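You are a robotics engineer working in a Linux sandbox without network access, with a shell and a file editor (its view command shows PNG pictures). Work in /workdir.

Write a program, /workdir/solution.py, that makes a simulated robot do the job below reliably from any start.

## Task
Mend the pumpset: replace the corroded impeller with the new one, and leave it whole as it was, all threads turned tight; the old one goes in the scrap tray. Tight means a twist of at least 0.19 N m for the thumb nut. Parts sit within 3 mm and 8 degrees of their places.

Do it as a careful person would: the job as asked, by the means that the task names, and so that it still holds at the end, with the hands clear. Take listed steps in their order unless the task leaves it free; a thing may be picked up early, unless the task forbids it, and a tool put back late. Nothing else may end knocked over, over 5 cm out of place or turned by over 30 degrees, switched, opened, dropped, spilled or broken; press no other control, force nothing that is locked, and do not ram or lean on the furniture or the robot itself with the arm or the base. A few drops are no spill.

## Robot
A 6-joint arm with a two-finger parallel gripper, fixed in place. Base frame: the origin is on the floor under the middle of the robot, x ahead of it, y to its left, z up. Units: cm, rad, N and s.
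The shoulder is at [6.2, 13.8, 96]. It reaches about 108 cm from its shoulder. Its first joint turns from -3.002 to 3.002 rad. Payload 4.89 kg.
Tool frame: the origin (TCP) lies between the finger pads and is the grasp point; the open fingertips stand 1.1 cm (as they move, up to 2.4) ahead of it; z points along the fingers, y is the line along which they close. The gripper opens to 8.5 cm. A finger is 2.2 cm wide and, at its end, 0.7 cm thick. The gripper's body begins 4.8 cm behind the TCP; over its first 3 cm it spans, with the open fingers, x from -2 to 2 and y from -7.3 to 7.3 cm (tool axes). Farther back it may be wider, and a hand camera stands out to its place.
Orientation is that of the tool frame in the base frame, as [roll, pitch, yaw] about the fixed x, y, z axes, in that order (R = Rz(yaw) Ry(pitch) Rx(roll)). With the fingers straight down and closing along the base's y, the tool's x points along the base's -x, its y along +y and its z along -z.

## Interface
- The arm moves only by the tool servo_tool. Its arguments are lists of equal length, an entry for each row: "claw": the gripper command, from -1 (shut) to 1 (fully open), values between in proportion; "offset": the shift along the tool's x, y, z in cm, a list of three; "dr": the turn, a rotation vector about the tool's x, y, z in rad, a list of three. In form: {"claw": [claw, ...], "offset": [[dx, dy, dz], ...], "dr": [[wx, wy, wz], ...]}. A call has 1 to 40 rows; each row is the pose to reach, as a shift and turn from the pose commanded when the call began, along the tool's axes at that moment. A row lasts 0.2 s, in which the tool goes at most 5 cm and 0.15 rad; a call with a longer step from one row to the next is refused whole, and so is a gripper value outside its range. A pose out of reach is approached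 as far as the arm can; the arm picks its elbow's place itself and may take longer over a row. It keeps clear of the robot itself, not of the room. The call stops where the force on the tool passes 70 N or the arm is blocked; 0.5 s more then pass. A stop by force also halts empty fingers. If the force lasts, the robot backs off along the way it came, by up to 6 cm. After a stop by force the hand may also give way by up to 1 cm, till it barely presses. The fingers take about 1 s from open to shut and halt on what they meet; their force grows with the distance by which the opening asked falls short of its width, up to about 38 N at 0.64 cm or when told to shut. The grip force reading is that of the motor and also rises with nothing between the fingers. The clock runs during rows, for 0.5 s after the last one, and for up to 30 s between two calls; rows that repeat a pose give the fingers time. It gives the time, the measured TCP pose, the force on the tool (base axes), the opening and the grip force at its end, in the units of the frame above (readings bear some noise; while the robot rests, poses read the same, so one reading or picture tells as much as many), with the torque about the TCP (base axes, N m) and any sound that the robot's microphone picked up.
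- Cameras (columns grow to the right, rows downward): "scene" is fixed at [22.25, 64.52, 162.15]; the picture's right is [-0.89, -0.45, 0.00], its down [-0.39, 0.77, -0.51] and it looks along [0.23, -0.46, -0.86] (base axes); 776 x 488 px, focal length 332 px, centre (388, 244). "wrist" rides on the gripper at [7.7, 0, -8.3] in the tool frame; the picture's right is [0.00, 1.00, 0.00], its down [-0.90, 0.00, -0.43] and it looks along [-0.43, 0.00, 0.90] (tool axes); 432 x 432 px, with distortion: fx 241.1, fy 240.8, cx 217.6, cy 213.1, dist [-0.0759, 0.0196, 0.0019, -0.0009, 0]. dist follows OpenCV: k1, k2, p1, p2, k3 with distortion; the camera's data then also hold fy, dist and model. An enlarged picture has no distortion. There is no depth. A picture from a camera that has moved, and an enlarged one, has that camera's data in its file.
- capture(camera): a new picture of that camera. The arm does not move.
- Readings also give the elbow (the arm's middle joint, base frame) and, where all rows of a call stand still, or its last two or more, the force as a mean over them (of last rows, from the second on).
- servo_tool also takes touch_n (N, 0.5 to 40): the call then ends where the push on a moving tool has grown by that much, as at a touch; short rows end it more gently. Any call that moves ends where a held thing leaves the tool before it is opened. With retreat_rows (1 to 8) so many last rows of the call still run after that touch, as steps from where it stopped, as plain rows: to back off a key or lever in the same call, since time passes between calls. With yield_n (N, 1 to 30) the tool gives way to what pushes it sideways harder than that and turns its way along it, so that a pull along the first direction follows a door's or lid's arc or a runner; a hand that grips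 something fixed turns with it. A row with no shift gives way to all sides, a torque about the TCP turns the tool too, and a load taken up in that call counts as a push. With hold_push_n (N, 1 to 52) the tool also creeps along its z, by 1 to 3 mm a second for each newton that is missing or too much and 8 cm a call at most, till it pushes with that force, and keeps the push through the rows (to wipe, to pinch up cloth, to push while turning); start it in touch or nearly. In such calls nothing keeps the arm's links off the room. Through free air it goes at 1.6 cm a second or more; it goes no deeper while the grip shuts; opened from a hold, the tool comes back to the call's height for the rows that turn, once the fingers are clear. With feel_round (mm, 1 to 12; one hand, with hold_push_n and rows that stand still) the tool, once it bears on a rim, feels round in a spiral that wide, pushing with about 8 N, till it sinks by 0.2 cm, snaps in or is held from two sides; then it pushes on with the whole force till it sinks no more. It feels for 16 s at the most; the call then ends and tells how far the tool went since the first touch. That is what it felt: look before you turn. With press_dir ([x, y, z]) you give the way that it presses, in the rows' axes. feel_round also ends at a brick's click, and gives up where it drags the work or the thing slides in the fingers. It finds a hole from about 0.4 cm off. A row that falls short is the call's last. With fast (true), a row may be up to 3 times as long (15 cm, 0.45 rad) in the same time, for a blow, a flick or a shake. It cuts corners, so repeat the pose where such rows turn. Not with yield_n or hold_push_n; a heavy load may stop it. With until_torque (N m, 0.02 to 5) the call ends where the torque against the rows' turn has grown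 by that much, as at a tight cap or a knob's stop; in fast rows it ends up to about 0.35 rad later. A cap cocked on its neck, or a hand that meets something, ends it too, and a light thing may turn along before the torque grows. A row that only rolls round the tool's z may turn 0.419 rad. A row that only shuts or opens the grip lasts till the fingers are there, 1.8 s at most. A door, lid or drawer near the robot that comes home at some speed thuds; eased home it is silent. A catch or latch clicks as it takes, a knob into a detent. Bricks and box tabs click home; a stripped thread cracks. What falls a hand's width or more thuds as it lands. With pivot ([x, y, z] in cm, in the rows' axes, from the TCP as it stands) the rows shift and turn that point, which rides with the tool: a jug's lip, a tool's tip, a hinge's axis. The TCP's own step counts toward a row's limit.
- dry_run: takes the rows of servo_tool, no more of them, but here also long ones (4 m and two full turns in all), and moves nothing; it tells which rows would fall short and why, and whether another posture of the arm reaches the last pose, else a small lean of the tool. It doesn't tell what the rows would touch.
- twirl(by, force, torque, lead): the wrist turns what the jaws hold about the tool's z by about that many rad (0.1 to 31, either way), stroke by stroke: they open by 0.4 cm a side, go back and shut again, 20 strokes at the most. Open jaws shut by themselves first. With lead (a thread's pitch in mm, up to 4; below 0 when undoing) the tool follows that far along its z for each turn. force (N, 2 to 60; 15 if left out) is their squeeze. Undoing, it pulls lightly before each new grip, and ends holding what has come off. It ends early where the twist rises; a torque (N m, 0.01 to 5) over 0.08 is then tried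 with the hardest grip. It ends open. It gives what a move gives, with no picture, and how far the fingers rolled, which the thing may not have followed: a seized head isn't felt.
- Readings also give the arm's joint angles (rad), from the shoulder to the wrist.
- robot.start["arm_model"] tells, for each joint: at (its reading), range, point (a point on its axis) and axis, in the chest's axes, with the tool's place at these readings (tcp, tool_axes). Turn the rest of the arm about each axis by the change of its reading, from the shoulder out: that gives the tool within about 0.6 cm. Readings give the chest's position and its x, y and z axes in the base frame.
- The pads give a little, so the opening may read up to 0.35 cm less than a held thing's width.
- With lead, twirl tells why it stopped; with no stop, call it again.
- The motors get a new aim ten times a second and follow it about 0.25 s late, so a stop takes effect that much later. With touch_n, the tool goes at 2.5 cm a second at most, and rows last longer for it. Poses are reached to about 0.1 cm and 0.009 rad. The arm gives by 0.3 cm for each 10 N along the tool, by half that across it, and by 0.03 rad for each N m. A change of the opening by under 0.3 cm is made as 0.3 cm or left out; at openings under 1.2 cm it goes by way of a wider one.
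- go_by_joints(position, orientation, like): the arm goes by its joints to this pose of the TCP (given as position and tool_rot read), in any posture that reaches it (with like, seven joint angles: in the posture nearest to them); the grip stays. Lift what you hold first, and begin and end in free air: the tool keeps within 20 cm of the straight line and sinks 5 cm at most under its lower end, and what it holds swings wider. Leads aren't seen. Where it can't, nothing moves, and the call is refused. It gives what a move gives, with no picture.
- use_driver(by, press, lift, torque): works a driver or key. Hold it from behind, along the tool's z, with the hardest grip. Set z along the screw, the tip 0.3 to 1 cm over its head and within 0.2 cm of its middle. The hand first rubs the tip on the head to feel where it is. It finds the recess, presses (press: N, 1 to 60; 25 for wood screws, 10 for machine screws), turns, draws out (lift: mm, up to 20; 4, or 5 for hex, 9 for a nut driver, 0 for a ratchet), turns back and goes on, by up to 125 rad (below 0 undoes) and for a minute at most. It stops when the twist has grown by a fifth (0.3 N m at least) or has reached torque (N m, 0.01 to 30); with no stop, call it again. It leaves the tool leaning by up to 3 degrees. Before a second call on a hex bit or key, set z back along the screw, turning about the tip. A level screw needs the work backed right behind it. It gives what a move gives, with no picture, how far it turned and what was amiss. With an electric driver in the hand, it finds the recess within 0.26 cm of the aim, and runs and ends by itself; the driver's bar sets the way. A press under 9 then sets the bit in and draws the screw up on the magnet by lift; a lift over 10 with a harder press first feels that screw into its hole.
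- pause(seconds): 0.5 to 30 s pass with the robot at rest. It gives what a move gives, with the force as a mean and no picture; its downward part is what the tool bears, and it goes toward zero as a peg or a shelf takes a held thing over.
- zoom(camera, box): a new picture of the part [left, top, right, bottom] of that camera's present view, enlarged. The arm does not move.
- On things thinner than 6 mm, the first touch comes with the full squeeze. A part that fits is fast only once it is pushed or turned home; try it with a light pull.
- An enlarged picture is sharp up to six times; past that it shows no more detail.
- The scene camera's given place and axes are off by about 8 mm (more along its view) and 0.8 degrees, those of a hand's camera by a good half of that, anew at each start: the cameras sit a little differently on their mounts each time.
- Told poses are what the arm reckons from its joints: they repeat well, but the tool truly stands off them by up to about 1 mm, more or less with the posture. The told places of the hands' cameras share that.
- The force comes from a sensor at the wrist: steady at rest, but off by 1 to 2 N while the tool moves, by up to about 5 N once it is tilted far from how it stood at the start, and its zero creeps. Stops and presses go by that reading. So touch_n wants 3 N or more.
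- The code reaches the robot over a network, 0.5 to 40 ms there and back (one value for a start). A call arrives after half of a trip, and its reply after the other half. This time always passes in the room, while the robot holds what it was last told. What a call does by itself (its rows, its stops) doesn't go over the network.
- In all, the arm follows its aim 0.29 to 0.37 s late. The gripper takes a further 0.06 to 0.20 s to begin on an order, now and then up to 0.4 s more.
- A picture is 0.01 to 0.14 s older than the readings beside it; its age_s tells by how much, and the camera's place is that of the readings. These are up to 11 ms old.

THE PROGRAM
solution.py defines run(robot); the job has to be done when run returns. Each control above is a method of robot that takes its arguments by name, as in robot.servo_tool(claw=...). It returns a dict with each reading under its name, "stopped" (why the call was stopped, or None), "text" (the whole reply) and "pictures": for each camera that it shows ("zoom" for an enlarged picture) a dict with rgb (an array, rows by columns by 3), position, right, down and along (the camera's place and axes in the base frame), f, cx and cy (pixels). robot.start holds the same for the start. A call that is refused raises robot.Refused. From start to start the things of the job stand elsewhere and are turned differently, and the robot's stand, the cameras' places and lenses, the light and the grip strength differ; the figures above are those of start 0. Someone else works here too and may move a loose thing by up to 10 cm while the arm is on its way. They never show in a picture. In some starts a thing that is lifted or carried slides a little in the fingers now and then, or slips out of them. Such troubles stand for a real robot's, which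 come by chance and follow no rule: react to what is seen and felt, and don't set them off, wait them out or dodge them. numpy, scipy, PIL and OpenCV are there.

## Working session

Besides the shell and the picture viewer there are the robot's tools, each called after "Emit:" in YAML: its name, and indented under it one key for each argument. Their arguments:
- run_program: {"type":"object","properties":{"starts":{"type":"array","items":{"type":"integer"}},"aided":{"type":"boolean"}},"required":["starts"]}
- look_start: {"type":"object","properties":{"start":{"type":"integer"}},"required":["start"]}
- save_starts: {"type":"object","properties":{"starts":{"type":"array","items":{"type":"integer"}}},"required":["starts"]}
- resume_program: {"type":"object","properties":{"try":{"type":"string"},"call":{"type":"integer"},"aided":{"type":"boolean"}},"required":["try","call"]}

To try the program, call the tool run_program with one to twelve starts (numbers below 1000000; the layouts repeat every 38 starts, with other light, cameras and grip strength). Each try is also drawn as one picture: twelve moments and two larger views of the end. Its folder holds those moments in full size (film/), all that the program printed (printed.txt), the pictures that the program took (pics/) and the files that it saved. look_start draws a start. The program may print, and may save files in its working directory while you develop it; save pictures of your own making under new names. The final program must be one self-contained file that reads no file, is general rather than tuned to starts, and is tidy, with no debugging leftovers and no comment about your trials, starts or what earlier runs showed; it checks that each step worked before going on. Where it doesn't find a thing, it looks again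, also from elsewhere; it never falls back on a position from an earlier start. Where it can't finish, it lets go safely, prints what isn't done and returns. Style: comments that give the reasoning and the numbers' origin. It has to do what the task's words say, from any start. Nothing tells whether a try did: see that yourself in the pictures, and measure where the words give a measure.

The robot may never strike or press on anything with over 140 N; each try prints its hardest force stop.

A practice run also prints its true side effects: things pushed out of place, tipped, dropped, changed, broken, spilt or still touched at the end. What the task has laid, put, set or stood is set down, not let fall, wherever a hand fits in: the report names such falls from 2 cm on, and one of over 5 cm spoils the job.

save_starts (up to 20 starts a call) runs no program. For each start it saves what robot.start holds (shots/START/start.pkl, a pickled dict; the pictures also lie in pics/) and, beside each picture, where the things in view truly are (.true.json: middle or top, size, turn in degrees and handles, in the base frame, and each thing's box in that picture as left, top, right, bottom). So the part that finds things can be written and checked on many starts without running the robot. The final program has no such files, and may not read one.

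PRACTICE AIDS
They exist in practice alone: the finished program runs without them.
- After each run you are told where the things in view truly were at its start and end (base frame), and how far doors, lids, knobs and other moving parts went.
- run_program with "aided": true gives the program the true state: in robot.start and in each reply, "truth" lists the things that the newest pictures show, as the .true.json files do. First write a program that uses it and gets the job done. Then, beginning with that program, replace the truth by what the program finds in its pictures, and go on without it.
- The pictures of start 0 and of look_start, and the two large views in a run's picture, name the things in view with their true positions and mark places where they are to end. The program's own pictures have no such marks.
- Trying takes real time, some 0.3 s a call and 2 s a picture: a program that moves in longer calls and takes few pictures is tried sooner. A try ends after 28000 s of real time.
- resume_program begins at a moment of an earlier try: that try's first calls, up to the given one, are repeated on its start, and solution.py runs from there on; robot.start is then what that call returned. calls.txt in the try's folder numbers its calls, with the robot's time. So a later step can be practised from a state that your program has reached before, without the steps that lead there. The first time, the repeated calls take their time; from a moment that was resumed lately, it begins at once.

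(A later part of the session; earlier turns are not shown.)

```bash
cd /workdir && ls && ls dev && cat dev/build.sh && wc -l dev/core.py && sed -n 1,330p dev/core.py
```

```text
dev
pics
runs
shots
solution.py
start0
L.sh
base.py
build.sh
cal.pkl
col.py
col2.py
core.py
core_v1.py
data.py
dbg.py
exp_drop.py
g.py
head0.py
m.jpg
m2.png
mont.py
o.txt
pm.py
scenes0.jpg
scenes1.jpg
scenes2.jpg
scenes3.jpg
summ.py
t1.py
t2.py
t3.py
t4.py
t5.py
t6.py
t7.py
t_col.py
t_feas.py
t_rec.py
t_spot.py
t_tray.py
tail.py
vis.py
wire.py
wrists.jpg
#!/bin/sh
# build.sh debug [n] | clean
cd /workdir
if [ "$1" = clean ]; then cp dev/core.py solution.py; else cat dev/core.py dev/tail.py | sed "s/^INJECT = 0/INJECT = ${2:-0}/" > solution.py; fi
python3 -c "import ast;ast.parse(open('/workdir/solution.py').read())" && wc -l solution.py
awk 'length>120{print "long line "FNR}' dev/core.py
1332 dev/core.py
"""Mend the pumpset: swap its corroded impeller for the new one.

The pump stands upright on a bench. Three thumb nuts hold its cover down on three studs, and under
the cover the impeller is a push fit on a square shaft. The program

  1. finds the pump, calibrates the hand camera on it and finds the new impeller and free bench,
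  2. undoes the nuts, lifts the cover and parks them on the bench,
  3. pulls the old impeller and sets it down in the scrap tray,
  4. presses the new one home, puts the cover back, runs the nuts on and tightens them.

Things are found roughly by colour and then exactly by fitting their outlines to the picture, also
while they are in the fingers. A step that fails is tried again from a fresh look.
Units: cm, rad, N and N m.
"""
import copy
from collections import namedtuple

import cv2
import numpy as np
from scipy.spatial.transform import Rotation

UP = np.array([0.0, 0.0, 1.0])
FLAT = np.array([1.0, 1.0, 0.0])


class Mishap(Exception):
    """A step went wrong in a way that a new try may mend."""


# ---------------------------------------------------------------------------------------- geometry

def turn(rotvec):
    return Rotation.from_rotvec(rotvec).as_matrix()


def unit(v):
    return v / np.linalg.norm(v, axis=-1, keepdims=True)


def apart(a, b):
    """Level distance between points."""
    return np.linalg.norm((a - b) * FLAT, axis=-1)


def wrap(angle):
    return (angle + np.pi) % (2 * np.pi) - np.pi


def ramp(value, low, high):
    return np.clip((value - low) / (high - low), 0, 1)


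def tipping(a, b):
    """The smallest turn, as a rotation vector, that takes direction a to direction b."""
    axis = np.cross(a, b)
    sine = np.linalg.norm(axis)
    return axis / max(sine, 1e-9) * np.arctan2(sine, a @ b)


def circle(radius, z=0.0, count=24, phase=0.0):
    a = phase + np.arange(count) * 2 * np.pi / count
    return np.c_[radius * np.cos(a), radius * np.sin(a), np.full(count, z)]


def disc(radius, z=0.0):
    return np.vstack([circle(radius * share, z, count) for share, count in ((0.3, 4), (0.6, 8), (0.85, 14))])


def grid(half, step):
    line = np.arange(-round(half / step), round(half / step) + 1) * step
    x, y = np.meshgrid(line, line)
    return np.c_[x.ravel(), y.ravel(), np.zeros(x.size)]


class Pose:
    """A place p and axes R. Calling it takes points from its own frame to the outer one."""

    def __init__(self, p, R=np.eye(3)):
        self.p, self.R = np.array(p, float), np.array(R, float)

    def __call__(self, points):
        return points @ self.R.T + self.p

    def __matmul__(self, other):
        return Pose(self(other.p), self.R @ other.R)

    def inv(self):
        return Pose(-self.R.T @ self.p, self.R.T)

    def moved(self, shift=(0, 0, 0), rotvec=(0, 0, 0)):
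        return Pose(self.p + shift, turn(rotvec) @ self.R)

    def spun(self, angle):
        """Turned about its own z."""
        return Pose(self.p, self.R @ turn(UP * angle))

    def ahead(self, distance):
        """Shifted along its own z."""
        return Pose(self(UP * distance), self.R)

    def at(self, z):
        return Pose(self.p * FLAT + UP * z, self.R)

    def level(self):
        """Stood upright by the smallest turn."""
        return self.moved(rotvec=tipping(self.R[:, 2], UP))

    @property
    def lean(self):
        """The angle between its z and the plumb line, whichever way up."""
        return np.arccos(min(1.0, abs(self.R[2, 2])))


# A solid is a row (x, y, radius, foot, top, half length, half width): an upright cylinder or box.

def cylinder(radius, foot, top, at=(0, 0)):
    return [at[0], at[1], radius, foot, top, 0, 0]


def box(half_x, half_y, foot, top, at=(0, 0)):
    return [at[0], at[1], 0, foot, top, half_x, half_y]


def hull(solids, margin=0.0):
    """Points that span the solids, with a margin round their sides."""
    out = circle(1, phase=0.01)
    return np.vstack([out * (radius + margin) + np.sign(out) * [half_x, half_y, 0] + [x, y, z]
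                      for x, y, radius, foot, top, half_x, half_y in solids for z in (foot, top)])


def gaps(points, solids):
    """The distance from each point to the nearest of the solids."""
    beyond = np.maximum(np.abs(points[:, None, :2] - solids[:, :2]) - solids[:, 5:], 0)
    out = np.linalg.norm(beyond, axis=2) - solids[:, 2]
    over = np.maximum(points[:, 2:] - solids[:, 4], solids[:, 3] - points[:, 2:])
    return np.where((out > 0) & (over > 0), np.hypot(out, over), np.maximum(out, over)).min(1)


# ---------------------------------------------------------------------------------------- the hand

SPARE = 0.9   # the fingers open this much wider than a part: round a nut on its stud they still pass the boss
STEEP = 1.15  # the most that the hand can tilt with its fingertips on the bench and its body over it

# A way to stand the hand: its pose, the fingers' opening, the part's width and pose in it, and how awkward it is.
Way = namedtuple("Way", "tool opening width pose cost")


def tip_length(opening):
    """How far the fingertips stand ahead of the TCP: they swing on an arc, from 1.1 open to 2.4 shut."""
    return np.sqrt(5.7 ** 2 - (opening / 2 - 0.6) ** 2) - 3.29


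def tip_corners(opening):
    """The fingertips' outer corners, from the point midway between them."""
    return np.array([(x, y * (opening / 2 + 0.72), 0) for x in (-1.1, 1.1) for y in (-1, 1)])


def hand_balls(opening):
    """Balls (x, y, z, radius) in the tool's frame that hold the fingers, the gripper and its camera."""
    y, tip = opening / 2, tip_length(opening)
    finger = [(x, y + 0.38, tip - back, 0.42) for x in (-0.7, 0, 0.7) for back in (0.42, 1.2)]
    finger += [(0, y + 0.7, tip - 3, 1.3), (0, y + 1.0, tip - 5.2, 1.6), (0, 4.35 + 0.22 * y, -7, 2.0)]
    body = [(0, 0, -8, 3.5), (0, 0, -11.5, 3.9), (4.5, 0, -11, 2.5), (8.5, 0, -10, 3.5)]
    return np.vstack([finger, np.multiply(finger, [1, -1, 1, 1]), body,
                      np.c_[tip_corners(opening) + UP * tip, np.zeros(4)]])


def stand_off(tool):
    """The pose from which the hand goes in along its fingers; a tilted hand needs a longer way."""
    return tool.ahead(-4 - 6 * tool.lean)


# ---------------------------------------------------------------------------------------- the things
# Sizes are measured from enlarged pictures. A part's frame is the middle of its foot; the pump's is the
# middle of the flange that the cover lies on, with x toward the stud over the terminal box.

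STUDS = circle(4.7, 0, 3)
PLATE_TOP, BOSS_TOP = 0.7, 2.35  # of the cover
STUD_TOP = 1.9                   # over the flange
FLANGE = 16.2                    # over the bench
PITCH = 0.1                      # of the studs' right-hand thread
THREAD = 0.62                    # a nut rises this far before it is off: 6.2 turns
SHAFT_TOP = 2.0                  # over the impeller's seat; the fit is tight over the last 1.3
TRAY = np.array([7.0, 5.5, 0.0])  # half its outer length and width
TRAY_FLOOR, TRAY_RIM = 0.4, 2.5
TALL = 27.0                      # the tallest thing on the bench is a standing leaflet

# Motor, casing (its top a little low, as the fingers reach into its mouth), terminal box, ports and studs.
PUMP = np.array([cylinder(5.0, -FLANGE, -2.2), cylinder(5.8, -2.4, -0.2), box(1.4, 2.5, -11, -5.4, (5.7, 0)),
                 box(1.8, 3.4, -2.5, 0, (-6.7, 0)), *[cylinder(0.3, 0, STUD_TOP, stud) for stud in STUDS]])
# The base plate and its four bolts.
BASE = np.array([box(7, 7, -FLANGE, 0.6 - FLANGE),
                 *[cylinder(0.6, -FLANGE, 1.0 - FLANGE, bolt) for bolt in circle(8.2, 0, 4, np.pi / 4)]])
# Floor and walls, from the floor's top.
TRAY_SOLIDS = np.array([box(*TRAY[:2], -TRAY_FLOOR, -0.1),
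                        *[box(0.3, TRAY[1], 0, TRAY_RIM - TRAY_FLOOR, (s * (TRAY[0] - 0.3), 0)) for s in (1, -1)],
                        *[box(TRAY[0], 0.3, 0, TRAY_RIM - TRAY_FLOOR, (0, s * (TRAY[1] - 0.3))) for s in (1, -1)]])

# An edge shows: always, where its wall faces the camera, where it doesn't, or where the sight grazes it.
ALWAYS, NEAR, FAR, GRAZED = 0, 1, -1, 2


def ring(radius, z, count, side=ALWAYS, at=(0, 0, 0), phase=0.0):
    """Points of a round edge, as rows of place, outward direction and side."""
    out = circle(1, 0, count, phase)
    return np.c_[out * radius + UP * z + at, out, np.full(count, side)]


def flanks(radius, foot, top):
    return np.vstack([ring(radius, z, 72, GRAZED) for z in np.linspace(foot + 0.2, top - 0.2, 5)])


def square(width, z):
    return np.array([[*((out / 2 + np.cross(UP, out) * share) * width + UP * z), *out, ALWAYS]
                     for out in circle(1, 0, 4) for share in np.linspace(-0.4, 0.4, 12)])


class Shape:
    """The edges of a thing as seen from above and from beneath, and the cylinders that can hide them."""

    def __init__(self, solids, above, beneath=None):
        self.solids, self.above, self.beneath = np.array(solids, float), np.vstack(above), np.vstack(beneath or above)

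    def plus(self, other, places):
        return Shape(np.vstack([self.solids] + [other.solids + [x, y, 0, z, z, 0, 0] for x, y, z in places]),
                     [self.above] + [other.above + [x, y, z, 0, 0, 0, 0] for x, y, z in places])

    def outline(self, view, pose):
        """The edge points that the camera sees, their pixels, and the edge's normal in the picture."""
        eye = pose.inv()(view.camera().p)
        edges = self.above if eye[2] > 0 else self.beneath
        facing = np.sum(unit((eye - edges[:, :3]) * FLAT) * edges[:, 3:6], 1)
        edges = edges[np.where(edges[:, 6] == GRAZED, np.abs(facing) < np.pi / 72, edges[:, 6] * facing >= 0)]
        for x, y, radius, foot, top, _, _ in self.solids:
            # Within the cylinder's height, how near to its axis does the line of sight pass?
            sight = eye - edges[:, :3]
            low, high = np.sort(np.clip(([[foot], [top]] - edges[:, 2]) / sight[:, 2], 0, 1), 0)
            axis, flat = [x, y] - edges[:, :2], sight[:, :2]
            nearest = np.clip(np.sum(axis * flat, 1) / (np.sum(flat * flat, 1) + 1e-9), low, high)
            miss = np.linalg.norm(axis - nearest[:, None] * flat, axis=1)
            edges = edges[(high - low < 1e-3) | (miss > radius - 0.05)]
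        points, tangent = edges[:, :3], np.where(edges[:, 6:] == GRAZED, UP, np.cross(UP, edges[:, 3:6]))
        px = view.project(pose(points))
        along = unit(view.project(pose(points + 0.01 * tangent)) - px)
        return points, px, along[:, ::-1] * [1, -1]


class Part:
    """A loose part, and where it is believed to be. Each kind tells:

    shape  its edges
    core   points inside it that show its colour from every side
    body   its solids
    holds  where the fingers can take it, the proper knob first: (height, width, lowest the fingertips may go)
    pull   the most force that lifting it may take
    folds  it looks and fits the same after 1 / folds of a turn
    seeds  how many tries within that turn a fit needs to lock onto its holes or vanes"""

    def __init__(self, name, colour):
        self.name, self.colour = name, colour
        self.hull, self.radius, self.width = hull(self.body), self.body[:, 2].max(), self.holds[0][1]
        self.pose = self.seat = None
        self.grip = self.bite = None  # while it is held: its pose in the tool's frame, and its width there

    def stands(self, pose):
        """The poses in which the part lies just as in this one, least turned from its present one first."""
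        poses = [pose.spun(2 * np.pi * k / self.folds) for k in range(self.folds)]
        return poses if self.pose is None else sorted(poses, key=lambda p: -p.R[:, 0] @ self.pose.R[:, 0])

    def resting(self, R, point):
        """The pose with axes R in which it touches the level of point, its middle right over that."""
        return Pose(point * FLAT - MIDDLE @ R.T * FLAT + UP * (point[2] - np.min(self.hull @ R[2])), R)

    def bottom(self):
        return self.pose(self.hull)[:, 2].min()

    def way(self, tips, opening, width, pose, cost):
        """The grasp with the fingertips at tips. It costs the more, the less it lets the hand stand the part up."""
        axis = tips.R.T @ pose.R[:, 2]
        skew = np.arccos(np.clip(-axis[2], -1, 1))
        # To stand it up, the hand tilts by the skew; not far, if the camera then hangs under it.
        left = max(0.0, skew - (1.1 if axis[0] > -0.3 else 0.65))
        return Way(tips.ahead(-tip_length(width)), opening, width, pose,
                   cost + 6 * left + tips.lean + 2 * min(skew, 0.5))

    def grasps(self):
        """Yields the ways to grip the part as it lies: across a hold, the fingers at any angle to its axis."""
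        axis, floor = self.pose.R[:, 2], self.bottom()
        level = unit(np.cross(UP if self.pose.lean > 0.01 else np.array([1.0, 0, 0]), axis))
        for y in [turn(axis * spin) @ level for spin in np.arange(24) * np.pi / 12]:
            plumb = unit(y * y[2] - UP)
            for z in [turn(y * lean) @ plumb for lean in np.arange(-7, 8) * 0.15] + [-axis]:
                for rank, (height, width, shoulder) in enumerate(self.holds):
                    if -z[2] < np.cos(STEEP) or (shoulder and -z @ axis < 0.55):
                        continue
                    # The pads take the hold as deep as they can without their corners meeting anything.
                    hold, ends = self.pose(UP * height), tip_corners(width + SPARE)
                    tips = Pose(hold + 1.25 * z, np.c_[np.cross(y, z), y, z])
                    if shoulder:
                        tips = tips.moved(axis * max(0.0, shoulder - np.min((tips(ends) - self.pose.p) @ axis)))
                    tips = tips.moved(UP * max(0.0, floor + 0.2 - tips(ends)[:, 2].min()))
                    aside, off, ahead = tips.inv()(hold)
                    if abs(aside) < 0.9 and abs(off) < 0.2 and ahead < -0.1:
                        yield self.way(tips, width + SPARE, width, self.pose, 1.5 * rank + ahead)

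    def releases(self, tool, point):
        """Yields the ways to set the held part down at point, the more upright the better."""
        tilt = tipping(-UP, self.grip.R[:, 2])
        skew = np.linalg.norm(tilt)
        for lean in [min(skew, STEEP), *np.arange(0, min(skew, STEEP) - 0.1, 0.15)]:
            up = turn(tilt * lean / max(skew, 1e-9)) @ -UP
            R = turn(tipping(tool.R @ up, UP)) @ tool.R
            for heading in np.arange(24) * np.pi / 12:
                pose = self.resting(turn(UP * heading) @ R @ self.grip.R, point)
                yield Way(pose @ self.grip.inv(), self.bite + SPARE, self.bite, pose, 6 * (skew - lean))


MIDDLE = 1.2 * UP  # all three kinds are 2.4 high


class Nut(Part):
    """A black twelve-sided knob on a brass collar."""
    shape = Shape([cylinder(1.26, 1.2, 2.4), cylinder(0.75, 0, 1.2)],
                  [ring(1.27, 2.4, 36), ring(1.26, 1.2, 36), ring(0.3, 2.4, 20), ring(0.75, 0, 24), ring(0.3, 0, 20),
                   flanks(1.26, 1.2, 2.4), flanks(0.75, 0, 1.2)])
    core, body = circle(1.0, 1.8), shape.solids
    holds, pull, folds, seeds = [(1.8, 2.5, None)], 10, 12, 1


class Cover(Part):
```

```bash
cd /workdir && sed -n 330,680p dev/core.py
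```

```text
class Cover(Part):
    """A plate with three holes and a boss, which is hollow from beneath."""
    bare = Shape([cylinder(5.7, 0, 0.57), cylinder(1.67, 1.0, 2.2)],
                 [ring(5.79, 0.57, 96, FAR), ring(1.5, BOSS_TOP, 32), ring(1.67, 1.0, 32, NEAR)])
    shape = Shape(bare.solids,
                  [bare.above, ring(5.68, PLATE_TOP, 96, NEAR), *[ring(0.34, PLATE_TOP, 24, at=s) for s in STUDS]],
                  [ring(5.79, 0, 96), ring(1.25, 0, 32), *[ring(0.34, 0, 24, at=s) for s in STUDS]])
    core, body = circle(2.3, 0.35), np.array([cylinder(5.8, 0, PLATE_TOP), cylinder(1.67, 0, BOSS_TOP)])
    holds, pull, folds, seeds = [(1.7, 3.3, 1.05)], 25, 3, 24

    def grasps(self):
        """With its boss underneath it can only be pinched by the rim, and then swings into line with the pads."""
        yield from super().grasps()
        for out in circle(1) @ self.pose.R.T:
            rim, along = self.pose(UP * PLATE_TOP / 2) + out * self.radius, np.cross(self.pose.R[:, 2], out)
            for slant in np.arange(-4, 5) * 0.17:
                z = turn(along * slant) @ -out
                if -z[2] > np.cos(STEEP):
                    middle = rim - out * 0.65 / np.cos(slant)  # of the 1.3 that the pads take
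                    pinched = Pose(middle).moved(rotvec=along * slant) @ self.pose.moved(-middle)
                    opening = PLATE_TOP / np.cos(slant) + 1.3 * abs(np.tan(slant)) + 0.5
                    for x in (along, -along):
                        tips = Pose(middle + 0.65 * z, np.c_[x, np.cross(z, x), z])
                        yield self.way(tips, max(opening, PLATE_TOP + SPARE), PLATE_TOP, pinched, 2 * abs(slant))


class Impeller(Part):
    """A disc with 36 vanes, a hub and a square bore."""
    shape = Shape([cylinder(2.3, 0, 0.8), cylinder(1.1, 1.0, 2.3)],
                  [square(0.86, 2.4), ring(1.0, 2.4, 32), ring(1.1, 1.0, 32, NEAR), ring(1.25, 0.8, 32, NEAR),
                   ring(2.35, 0.8, 36, phase=np.pi / 36), ring(2.95, 0.8, 36)],
                  [square(0.86, 0), ring(2.35, 0, 36, phase=np.pi / 36), ring(2.95, 0, 36)])
    core, body = circle(1.8, 0.4), np.array([cylinder(2.95, 0, 0.8), cylinder(1.1, 0, 2.4)])
    holds, pull, folds, seeds = [(1.7, 2.2, 1.05), (0.4, 5.9, None)], 40, 4, 18


CLOSED_PUMP = Cover.bare.plus(Nut.shape, STUDS + UP * PLATE_TOP)
# Every way that a round part can lie, about 15 degrees apart.
ATTITUDES = [turn(UP * heading) @ turn([0, tilt, 0]) for tilt in np.linspace(0, np.pi, 13)
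             for heading in np.linspace(0, 2 * np.pi, max(1, round(20 * np.sin(tilt))), endpoint=False)]


# ---------------------------------------------------------------------------------------- seeing

class View:
    """A picture with its camera.

    mount is the camera's offset from its told pose: shift, then turn. wood is the bench's colour, which is
    the reference for the light; an enlarged picture has to be told it."""

    def __init__(self, picture, mount, wood=None):
        self.told = Pose(picture["position"], np.c_[picture["right"], picture["down"], picture["along"]])
        self.focal = np.array([picture["f"], picture.get("fy", picture["f"])])
        self.centre = np.array([picture["cx"], picture["cy"]])
        self.dist = np.array(picture.get("dist", np.zeros(5)))
        self.mount = mount
        # In logarithms, edges and hues are the same in light and in shade; 12 keeps the grain of blacks down.
        self.log = np.log(cv2.GaussianBlur(picture["rgb"].astype(np.float32), (0, 0), 0.8) + 12)
        self.seen = np.zeros(self.log.shape[:2], np.uint8)
        self.seen[2:-2, 2:-2] = 1
        r, g, b = np.moveaxis(self.log, 2, 0)
        warm, yellow = r - b, 2 * g - r - b
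        plain = (warm > 0.2) & (warm < 0.9) & (r - g < 0.42) & (g > 4.1)
        self.wood = wood or [np.median(c[plain] if plain.any() else c) for c in (warm, yellow, g)]
        warmer, yellower, lighter = warm - self.wood[0], yellow - self.wood[1], g - self.wood[2]
        like_wood = (np.abs(warmer) < 0.33) & (np.abs(yellower) < 0.16) & (lighter > -0.8)
        # Brass turns white where it mirrors a lamp. The black is glossy too: grey there, and brown by the bench.
        glare = ramp(g - min(self.wood[2] + 0.45, 5.55), -0.12, 0) * ramp(-warmer, 0.1, 0.25)
        grey = ramp(-lighter, -0.15, 0.1) * ramp(-np.abs(warmer + 0.55), -0.4, -0.22)
        dark = ramp(self.wood[2] - self.log.max(2), 0.5, 0.75) * ramp(warm, -0.3, -0.1)
        # How well, from 0 to 1, each pixel matches a colour.
        self.colours = {"blue": ramp(-warm, 0.15, 0.45),
                        "red": ramp(-yellower, 0.35, 0.55) * ramp(r - g, 0.2, 0.35),
                        "green": ramp(g - r, 0.1, 0.25) * ramp(g - b, 0.0, 0.1),
                        "brass": np.maximum(ramp(yellower, 0.06, 0.22), glare) * ramp(warm, -0.12, 0.0),
                        "black": np.maximum(grey, dark),
                        "wood": cv2.medianBlur(like_wood.astype(np.uint8), 5)}  # without the planks' seams

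    def camera(self, mount=None):
        mount = self.mount if mount is None else mount
        return self.told @ Pose(mount[:3], turn(mount[3:]))

    def project(self, points, mount=None):
        q = self.camera(mount).inv()(points)
        xy = q[..., :2] / np.maximum(q[..., 2:], 0.01)
        if self.dist.any():
            k1, k2, p1, p2, k3 = self.dist
            x, y = np.clip(xy[..., 0], -3, 3), np.clip(xy[..., 1], -3, 3)
            r2 = np.minimum(x * x + y * y, 2.5)  # the lens model holds only as far as the picture's corners
            k = 1 + r2 * (k1 + r2 * (k2 + r2 * k3))
            xy = np.stack([x * k + 2 * p1 * x * y + p2 * (r2 + 2 * x * x),
                           y * k + 2 * p2 * x * y + p1 * (r2 + 2 * y * y)], -1)
        return xy * self.focal + self.centre

    def scale(self, points):
        """Pixels per cm at these points."""
        return self.focal[0] / np.maximum(self.camera().inv()(points)[..., 2], 1.0)

    @staticmethod
    def read(image, px):
        col = np.clip(px[..., 0] + 0.5, 0, image.shape[1] - 1).astype(int)
        row = np.clip(px[..., 1] + 0.5, 0, image.shape[0] - 1).astype(int)
        return image[row, col]

    def paint(self, image, points, value):
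        if np.all(self.camera().inv()(points)[:, 2] > 1):
            cv2.fillConvexPoly(image, cv2.convexHull(self.project(points).round().astype(np.int32)), value)

    def without(self, hulls):
        """The same view with these things, given by their corners, left out."""
        view = copy.copy(self)
        view.seen = self.seen.copy()
        for points in hulls:
            view.paint(view.seen, points, 0)
        return view

    def hide_hand(self, tool, opening):
        """Leaves out the pixels that show the gripper's pads, links and palm."""
        y, tip = opening / 2 - 0.03, tip_length(opening) + 0.05
        pad = [(x, y + out, z) for x in (-1.15, 1.15) for out in (0, 0.9) for z in (tip, tip - 4)]
        link = [(x, y + out, z) for x in (-1.9, 1.9)
                for out, z in ((0.6, tip - 2.4), (1.6, tip - 2.4), (0.2, -6), (5.5, -6))]
        palm = [(x, out, -5.0) for x in (-4, 2) for out in (0, 6)]
        for points in (pad, link, palm):
            for side in (1, -1):
                self.paint(self.seen, tool(np.array(points) * [1, side, 1]), 0)

    def share(self, colour, points):
        """How much of a set of points shows a colour. Some may be hidden, but not most."""
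        px = self.project(points)
        seen = self.read(self.seen, px)
        matches = np.sum(self.read(self.colours[colour], px) * seen, -1)
        return matches / np.maximum(seen.sum(-1), 0.7 * seen.shape[-1])

    def spots(self, template, places, yaws=(0.0,), least=0.3, count=4):
        """The best few distinct poses for a template of (points, colour, weight), with their scores."""
        places = places[self.read(self.seen, self.project(places)) > 0]
        scores = np.array([sum(weight * self.share(colour, places[:, None] + points @ turn(UP * yaw).T)
                               for points, colour, weight in template) for yaw in yaws])
        found, size = [], np.linalg.norm(template[0][0][:, :2], axis=1).max()
        while len(found) < count and scores.size and scores.max() > least:
            k, i = np.unravel_index(scores.argmax(), scores.shape)
            # The scores have a flat top, so take its middle.
            top = (scores[k] > scores[k, i] - 0.03) & (apart(places, places[i]) < size)
            found.append((scores[k, i], Pose(places[top].mean(0)).spun(yaws[k])))
            scores[:, apart(places, places[i]) < 1.5 * size] = 0
        return found

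    def room(self, points, known):
        """How far each point is at least from anything but the known things, judged by the bench behind it.

        It is negative where no bench shows."""
        bare = self.colours["wood"].copy()
        for corners in known:
            self.paint(bare, corners, 1)
        bare &= self.seen
        depth = cv2.distanceTransform(bare, cv2.DIST_L2, 5) - cv2.distanceTransform(1 - bare, cv2.DIST_L2, 5)
        px = self.project(points)
        return np.where(self.read(self.seen, px), self.read(depth, px) / self.scale(points), -99)

    def edges(self, px, normal, reach):
        """Along each normal, the distance in pixels to the likeliest edge, its strength, and if it is in sight."""
        steps = np.arange(-np.ceil(2 * reach) - 2, np.ceil(2 * reach) + 3) / 2
        line = px[:, None] + steps[:, None] * normal[:, None]
        along = normal[:, None, ::-1] * [1, -1]
        profile = np.mean([cv2.remap(self.log, (line + s * along).astype(np.float32), None, cv2.INTER_LINEAR)
                           for s in (-1.5, 0, 1.5)], 0)
        slope = np.linalg.norm(profile[:, 2:] - profile[:, :-2], axis=2)
        before, here, after, steps = slope[:, :-2], slope[:, 1:-1], slope[:, 2:], steps[2:-2]
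        merit = np.sqrt(here) * (here >= before) * (here > after) * np.exp(-(steps / reach) ** 2)
        best = np.arange(len(px)), merit.argmax(1)
        vertex = (before - after)[best] / np.minimum((before - 2 * here + after)[best], -1e-6) / 4
        return (steps[best[1]] + np.clip(vertex, -0.25, 0.25), here[best] * (merit[best] > 0),
                self.read(self.seen, line).all(1))


def fit(shape, pose, views, spread, mount_spread=(0,) * 6, reach=0.3):
    """Fits a shape's outline to the views by robust least squares, seeking edges from reach down to 0.06 cm.

    spread tells how far the pose may be off (x, y, z and turns about them; 0 is fixed), and mount_spread
    the same for the views' common mount, which is then corrected in place.
    Returns the support, which is the share of the outline that lies on an edge, and the pose."""
    sigma = np.r_[spread, mount_spread].astype(float)
    free, x, mount = np.flatnonzero(sigma), np.zeros(12), views[0].mount.copy()
    for reach in np.geomspace(reach, 0.06, 3 + int(8 * reach)):
        now, rows = pose.moved(x[:3], x[3:6]), []
        for view in views:
            points, px, normal = shape.outline(view, now)
            scale = view.scale(now.p)
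            miss, strength, seen = view.edges(px, normal, max(2.0, reach * scale))
            slopes = [np.sum((view.project(pose.moved(y[:3], y[3:6])(points), mount + y[6:]) - px) * normal, 1) / 1e-4
                      for y in x + 1e-4 * np.eye(12)[free]]
            rows.append(np.c_[ramp(strength, 0.025, 0.07), miss / scale, np.transpose(slopes) / scale][seen])
        rows = np.vstack(rows)
        if len(rows) < 30:
            return 0.0, now
        weight, miss, J, step = rows[:, 0], rows[:, 1], rows[:, 2:], np.zeros(len(free))
        for _ in range(6):
            w = weight / (1 + (2.5 * (miss - J @ step) / reach) ** 2) / 0.1 ** 2  # neighbours err alike: 0.1 cm each
            step = np.linalg.solve(J.T * w @ J + np.diag(sigma[free] ** -2.0),
                                   J.T @ (w * miss) - x[free] / sigma[free] ** 2)
        x[free] += step
        views[0].mount[:] = mount + x[6:]
    return float(np.mean(weight * (np.abs(miss - J @ step) < 0.045))), pose.moved(x[:3], x[3:6])


def best_fit(shape, poses, view, spread):
    return max((fit(shape, pose, [view], spread) for pose in poses), key=lambda result: result[0])


def edge_on(part, view, pose):
    """A flat part seen from its side is a line, and would fit any straight edge."""
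    return part.radius > 2 and abs(pose.R[:, 2] @ unit(view.camera().p - pose.p)) < 0.25


def rough_poses(part, view, point, reach):
    """Slides a part's outline, in every attitude, over the picture round a point of the surface under it.

    Returns the poses in which the most of it lies on edges that run its way and its core shows its colour."""
    shrink = min(1.0, 8 / view.scale(point))  # 8 pixels a cm: an attitude's step moves the outline by one or two
    log, colour, seen = (cv2.resize(image.astype(np.float32), None, fx=shrink, fy=shrink, interpolation=cv2.INTER_AREA)
                         for image in (view.log, view.colours[part.colour], view.seen))
    dx, dy = (cv2.Sobel(log, cv2.CV_32F, *order) / 4 for order in ((1, 0), (0, 1)))
    slope = np.sqrt(np.sum(dx * dx + dy * dy, 2)) + 1e-6
    layers = [ramp(slope, 0.03, 0.25) * (np.linalg.norm(dx * c + dy * s, axis=2) / slope) ** 4
              for c, s, _ in circle(1, 0, 16)[:8]]
    layers = [cv2.GaussianBlur(cv2.dilate(layer, np.ones((3, 3))), (0, 0), 0.7) for layer in layers] + [colour]
    n = int(reach * shrink * view.scale(point))
    layers = np.pad(np.array(layers, np.float32) * (seen > 0.99), ((0, 0), (n, n), (n, n)))
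    shifted = np.lib.stride_tricks.sliding_window_view(layers, (2 * n + 1, 2 * n + 1), (1, 2))

    def mean(layer, px):
        col, row = np.clip(px * shrink, 0, np.array(seen.shape[::-1]) - 1).astype(int).T
        return shifted[layer, row, col].mean(0)

    found, eye = [], view.camera()
    for R in ATTITUDES:
        pose = part.resting(R, point)
        if edge_on(part, view, pose):
            continue
        _, px, normal = part.shape.outline(view, pose)
        way = np.round(np.arctan2(normal[:, 1], normal[:, 0]) * 8 / np.pi).astype(int) % 8
        scores = mean(way, px) + 0.3 * mean(8, view.project(pose(part.core)))
        shift = (np.array(np.unravel_index(scores.argmax(), scores.shape))[::-1] - n) / shrink
        # Swung about the camera, the part looks the same; then it goes along the sight back onto the surface.
        old = pose(MIDDLE) - eye.p
        new = eye.R @ np.append((view.project(pose(MIDDLE)) + shift - view.centre) / view.focal, 1)
        R = turn(tipping(old, new)) @ R
        middle = eye.p + new / new[2] * (part.resting(R, point)(MIDDLE)[2] - eye.p[2])
        found.append((scores.max(), Pose(middle - R @ MIDDLE, R)))
    return [pose for _, pose in sorted(found, key=lambda result: -result[0])[:12]]


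SURE = 0.72  # support: a true fit has 0.8 to 1, a false one about half of that


def recognise(part, view, guesses):
    """The pose near one of the guesses that fits the part best, or None if none fits it in outline and colour."""
    spread = [0.5, 0.5, 1.0, 0.12, 0.12, 0.12]
    fits = sorted((fit(part.shape, guess, [view], spread) for guess in guesses), key=lambda result: -result[0])
    spins = 2 * np.pi * np.arange(part.seeds) / part.seeds / part.folds
    support, pose = best_fit(part.shape, [pose.spun(spin) for _, pose in fits[:2] for spin in spins], view, spread)
    if support < SURE or view.share(part.colour, pose(part.core)) < 0.25 or edge_on(part, view, pose):
        return None
    if pose.R[2, 2] > np.cos(0.07):  # as near upright as a fit can tell
        pose = fit(part.shape, pose.level(), [view], [0.5, 0.5, 1.0, 0, 0, 0.1], reach=0.12)[1]
    return part.stands(pose)[0]


# ---------------------------------------------------------------------------------------- the arm

class Arm:
    """Moves in the base frame, and raises Mishap when a move is blocked or the load is lost."""

    def __init__(self, robot):
        self.robot, self.state = robot, robot.start
        self.shoulder = np.add(robot.start["chest position"], robot.start["arm_model"]["point"][0])
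        self.aim, self.claw, self.held = self.pose, 1.0, None

    @property
    def pose(self):
        return Pose(self.state["position"], Rotation.from_euler("xyz", self.state["tool_rot"]).as_matrix())

    @property
    def opening(self):
        return self.state["gripper_width"]

    def posture(self, tool):
        """For a tool pose: the first joint, the last joint, the spare reach, and the corners of the wrist.

        By the arm model the wrist runs 24.2 back from the TCP, 10 inward and 12.8 to the right to the
        forearm's end, and upper arm and forearm are together 81.7 long."""
        corner = tool.p - 24.2 * tool.R[:, 2]
        dx, dy, _ = corner - self.shoulder
        swing = np.arctan2(dy, dx) - np.arcsin(min(1.0, 12.8 / np.hypot(dx, dy)))
        left = np.array([-np.sin(swing), np.cos(swing), 0])
        inward = unit(np.cross(left, tool.R[:, 2]))
        end = corner + 10 * inward - 12.8 * left
        roll = np.arctan2(-tool.R[:, 1] @ inward, tool.R[:, 0] @ inward)
        return swing, roll, 81.7 - np.linalg.norm(end - self.shoulder), np.array([corner, corner + 10 * inward, end])

    def reaches(self, tool):
        """The last joint ends at 3.05; fingers that point back at the robot would meet its forearm."""
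        _, roll, spare, _ = self.posture(tool)
        return spare > 0.3 and abs(roll) < 2.9 and tool.R[:, 2] @ unit((self.shoulder - tool.p) * FLAT) < 0.6

    def balls(self, tool, opening):
        """Balls (x, y, z, radius) that hold the hand, and the wrist and forearm, which are tubes of radius 4.8."""
        corners = np.vstack([tool(-15 * UP), self.posture(tool)[3]])
        corners = np.vstack([corners, corners[-1] + 15 * unit(self.shoulder - corners[-1])])
        tubes, hand = np.linspace(corners[:-1], corners[1:], 3, endpoint=False).reshape(-1, 3), hand_balls(opening)
        return np.vstack([np.c_[tool(hand[:, :3]), hand[:, 3]], np.c_[tubes, np.full(len(tubes), 4.8)]])

    def down(self, p, roll=0.0):
        """The tool straight down at p with the last joint at roll; at 0 the camera is on the robot's side."""
        tool = Pose(p, np.diag([-1.0, 1.0, -1.0]))
        return tool.spun(roll - self.posture(tool)[1])

    def raised(self, tool, z):
        """The pose lifted to z at least, and drawn toward the robot as far as that height asks."""
        tool = tool.at(max(z, tool.p[2]))
        while self.posture(tool)[2] < 0.3 and apart(tool.p, self.shoulder) > 40:
            tool = tool.moved(0.2 * unit((self.shoulder - tool.p) * FLAT))
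        return tool

    def send(self, offsets, turns, **stop):
        """One servo call; tells whether it ended early at the touch or twist that was asked for."""
        self.state = self.robot.servo_tool(claw=[self.claw] * len(offsets), offset=np.array(offsets).tolist(),
                                           dr=np.array(turns).tolist(), **stop)
        stopped, part = self.state["stopped"], self.held
        self.aim = self.pose if stopped else self.aim @ Pose(offsets[-1], turn(turns[-1]))
        if part:
            part.pose = self.pose @ part.grip
            if self.opening < max(0.4 * part.bite, part.bite - 1.2):
                self.held = None
                raise Mishap(f"the {part.name} slipped out of the fingers")
        if stopped and not stop:
            raise Mishap(f"the arm was stopped: {stopped}")
        return bool(stopped)

    def move(self, goal, step=3.5, touch=None):
        """Goes straight to goal at step cm a row, or till the force has grown by touch; tells if it has."""
        start = self.aim
        lean = tipping(start.R[:, 2], goal.R[:, 2])
        rest = (turn(lean) @ start.R).T @ goal.R
        twist = np.arctan2(rest[1, 0], rest[0, 0])
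        # Of the two ways round, take the one on which the last joint stays within its range.
        (swing0, roll0, *_), (swing1, roll1, *_) = self.posture(start), self.posture(goal)
        twist += 2 * np.pi * round((roll1 - roll0 - wrap(swing1 - swing0) - twist) / (2 * np.pi))
        angle = np.linalg.norm(lean) + abs(twist)
        rows = int(max(np.linalg.norm(goal.p - start.p) / step, angle / 0.14)) + 1
```

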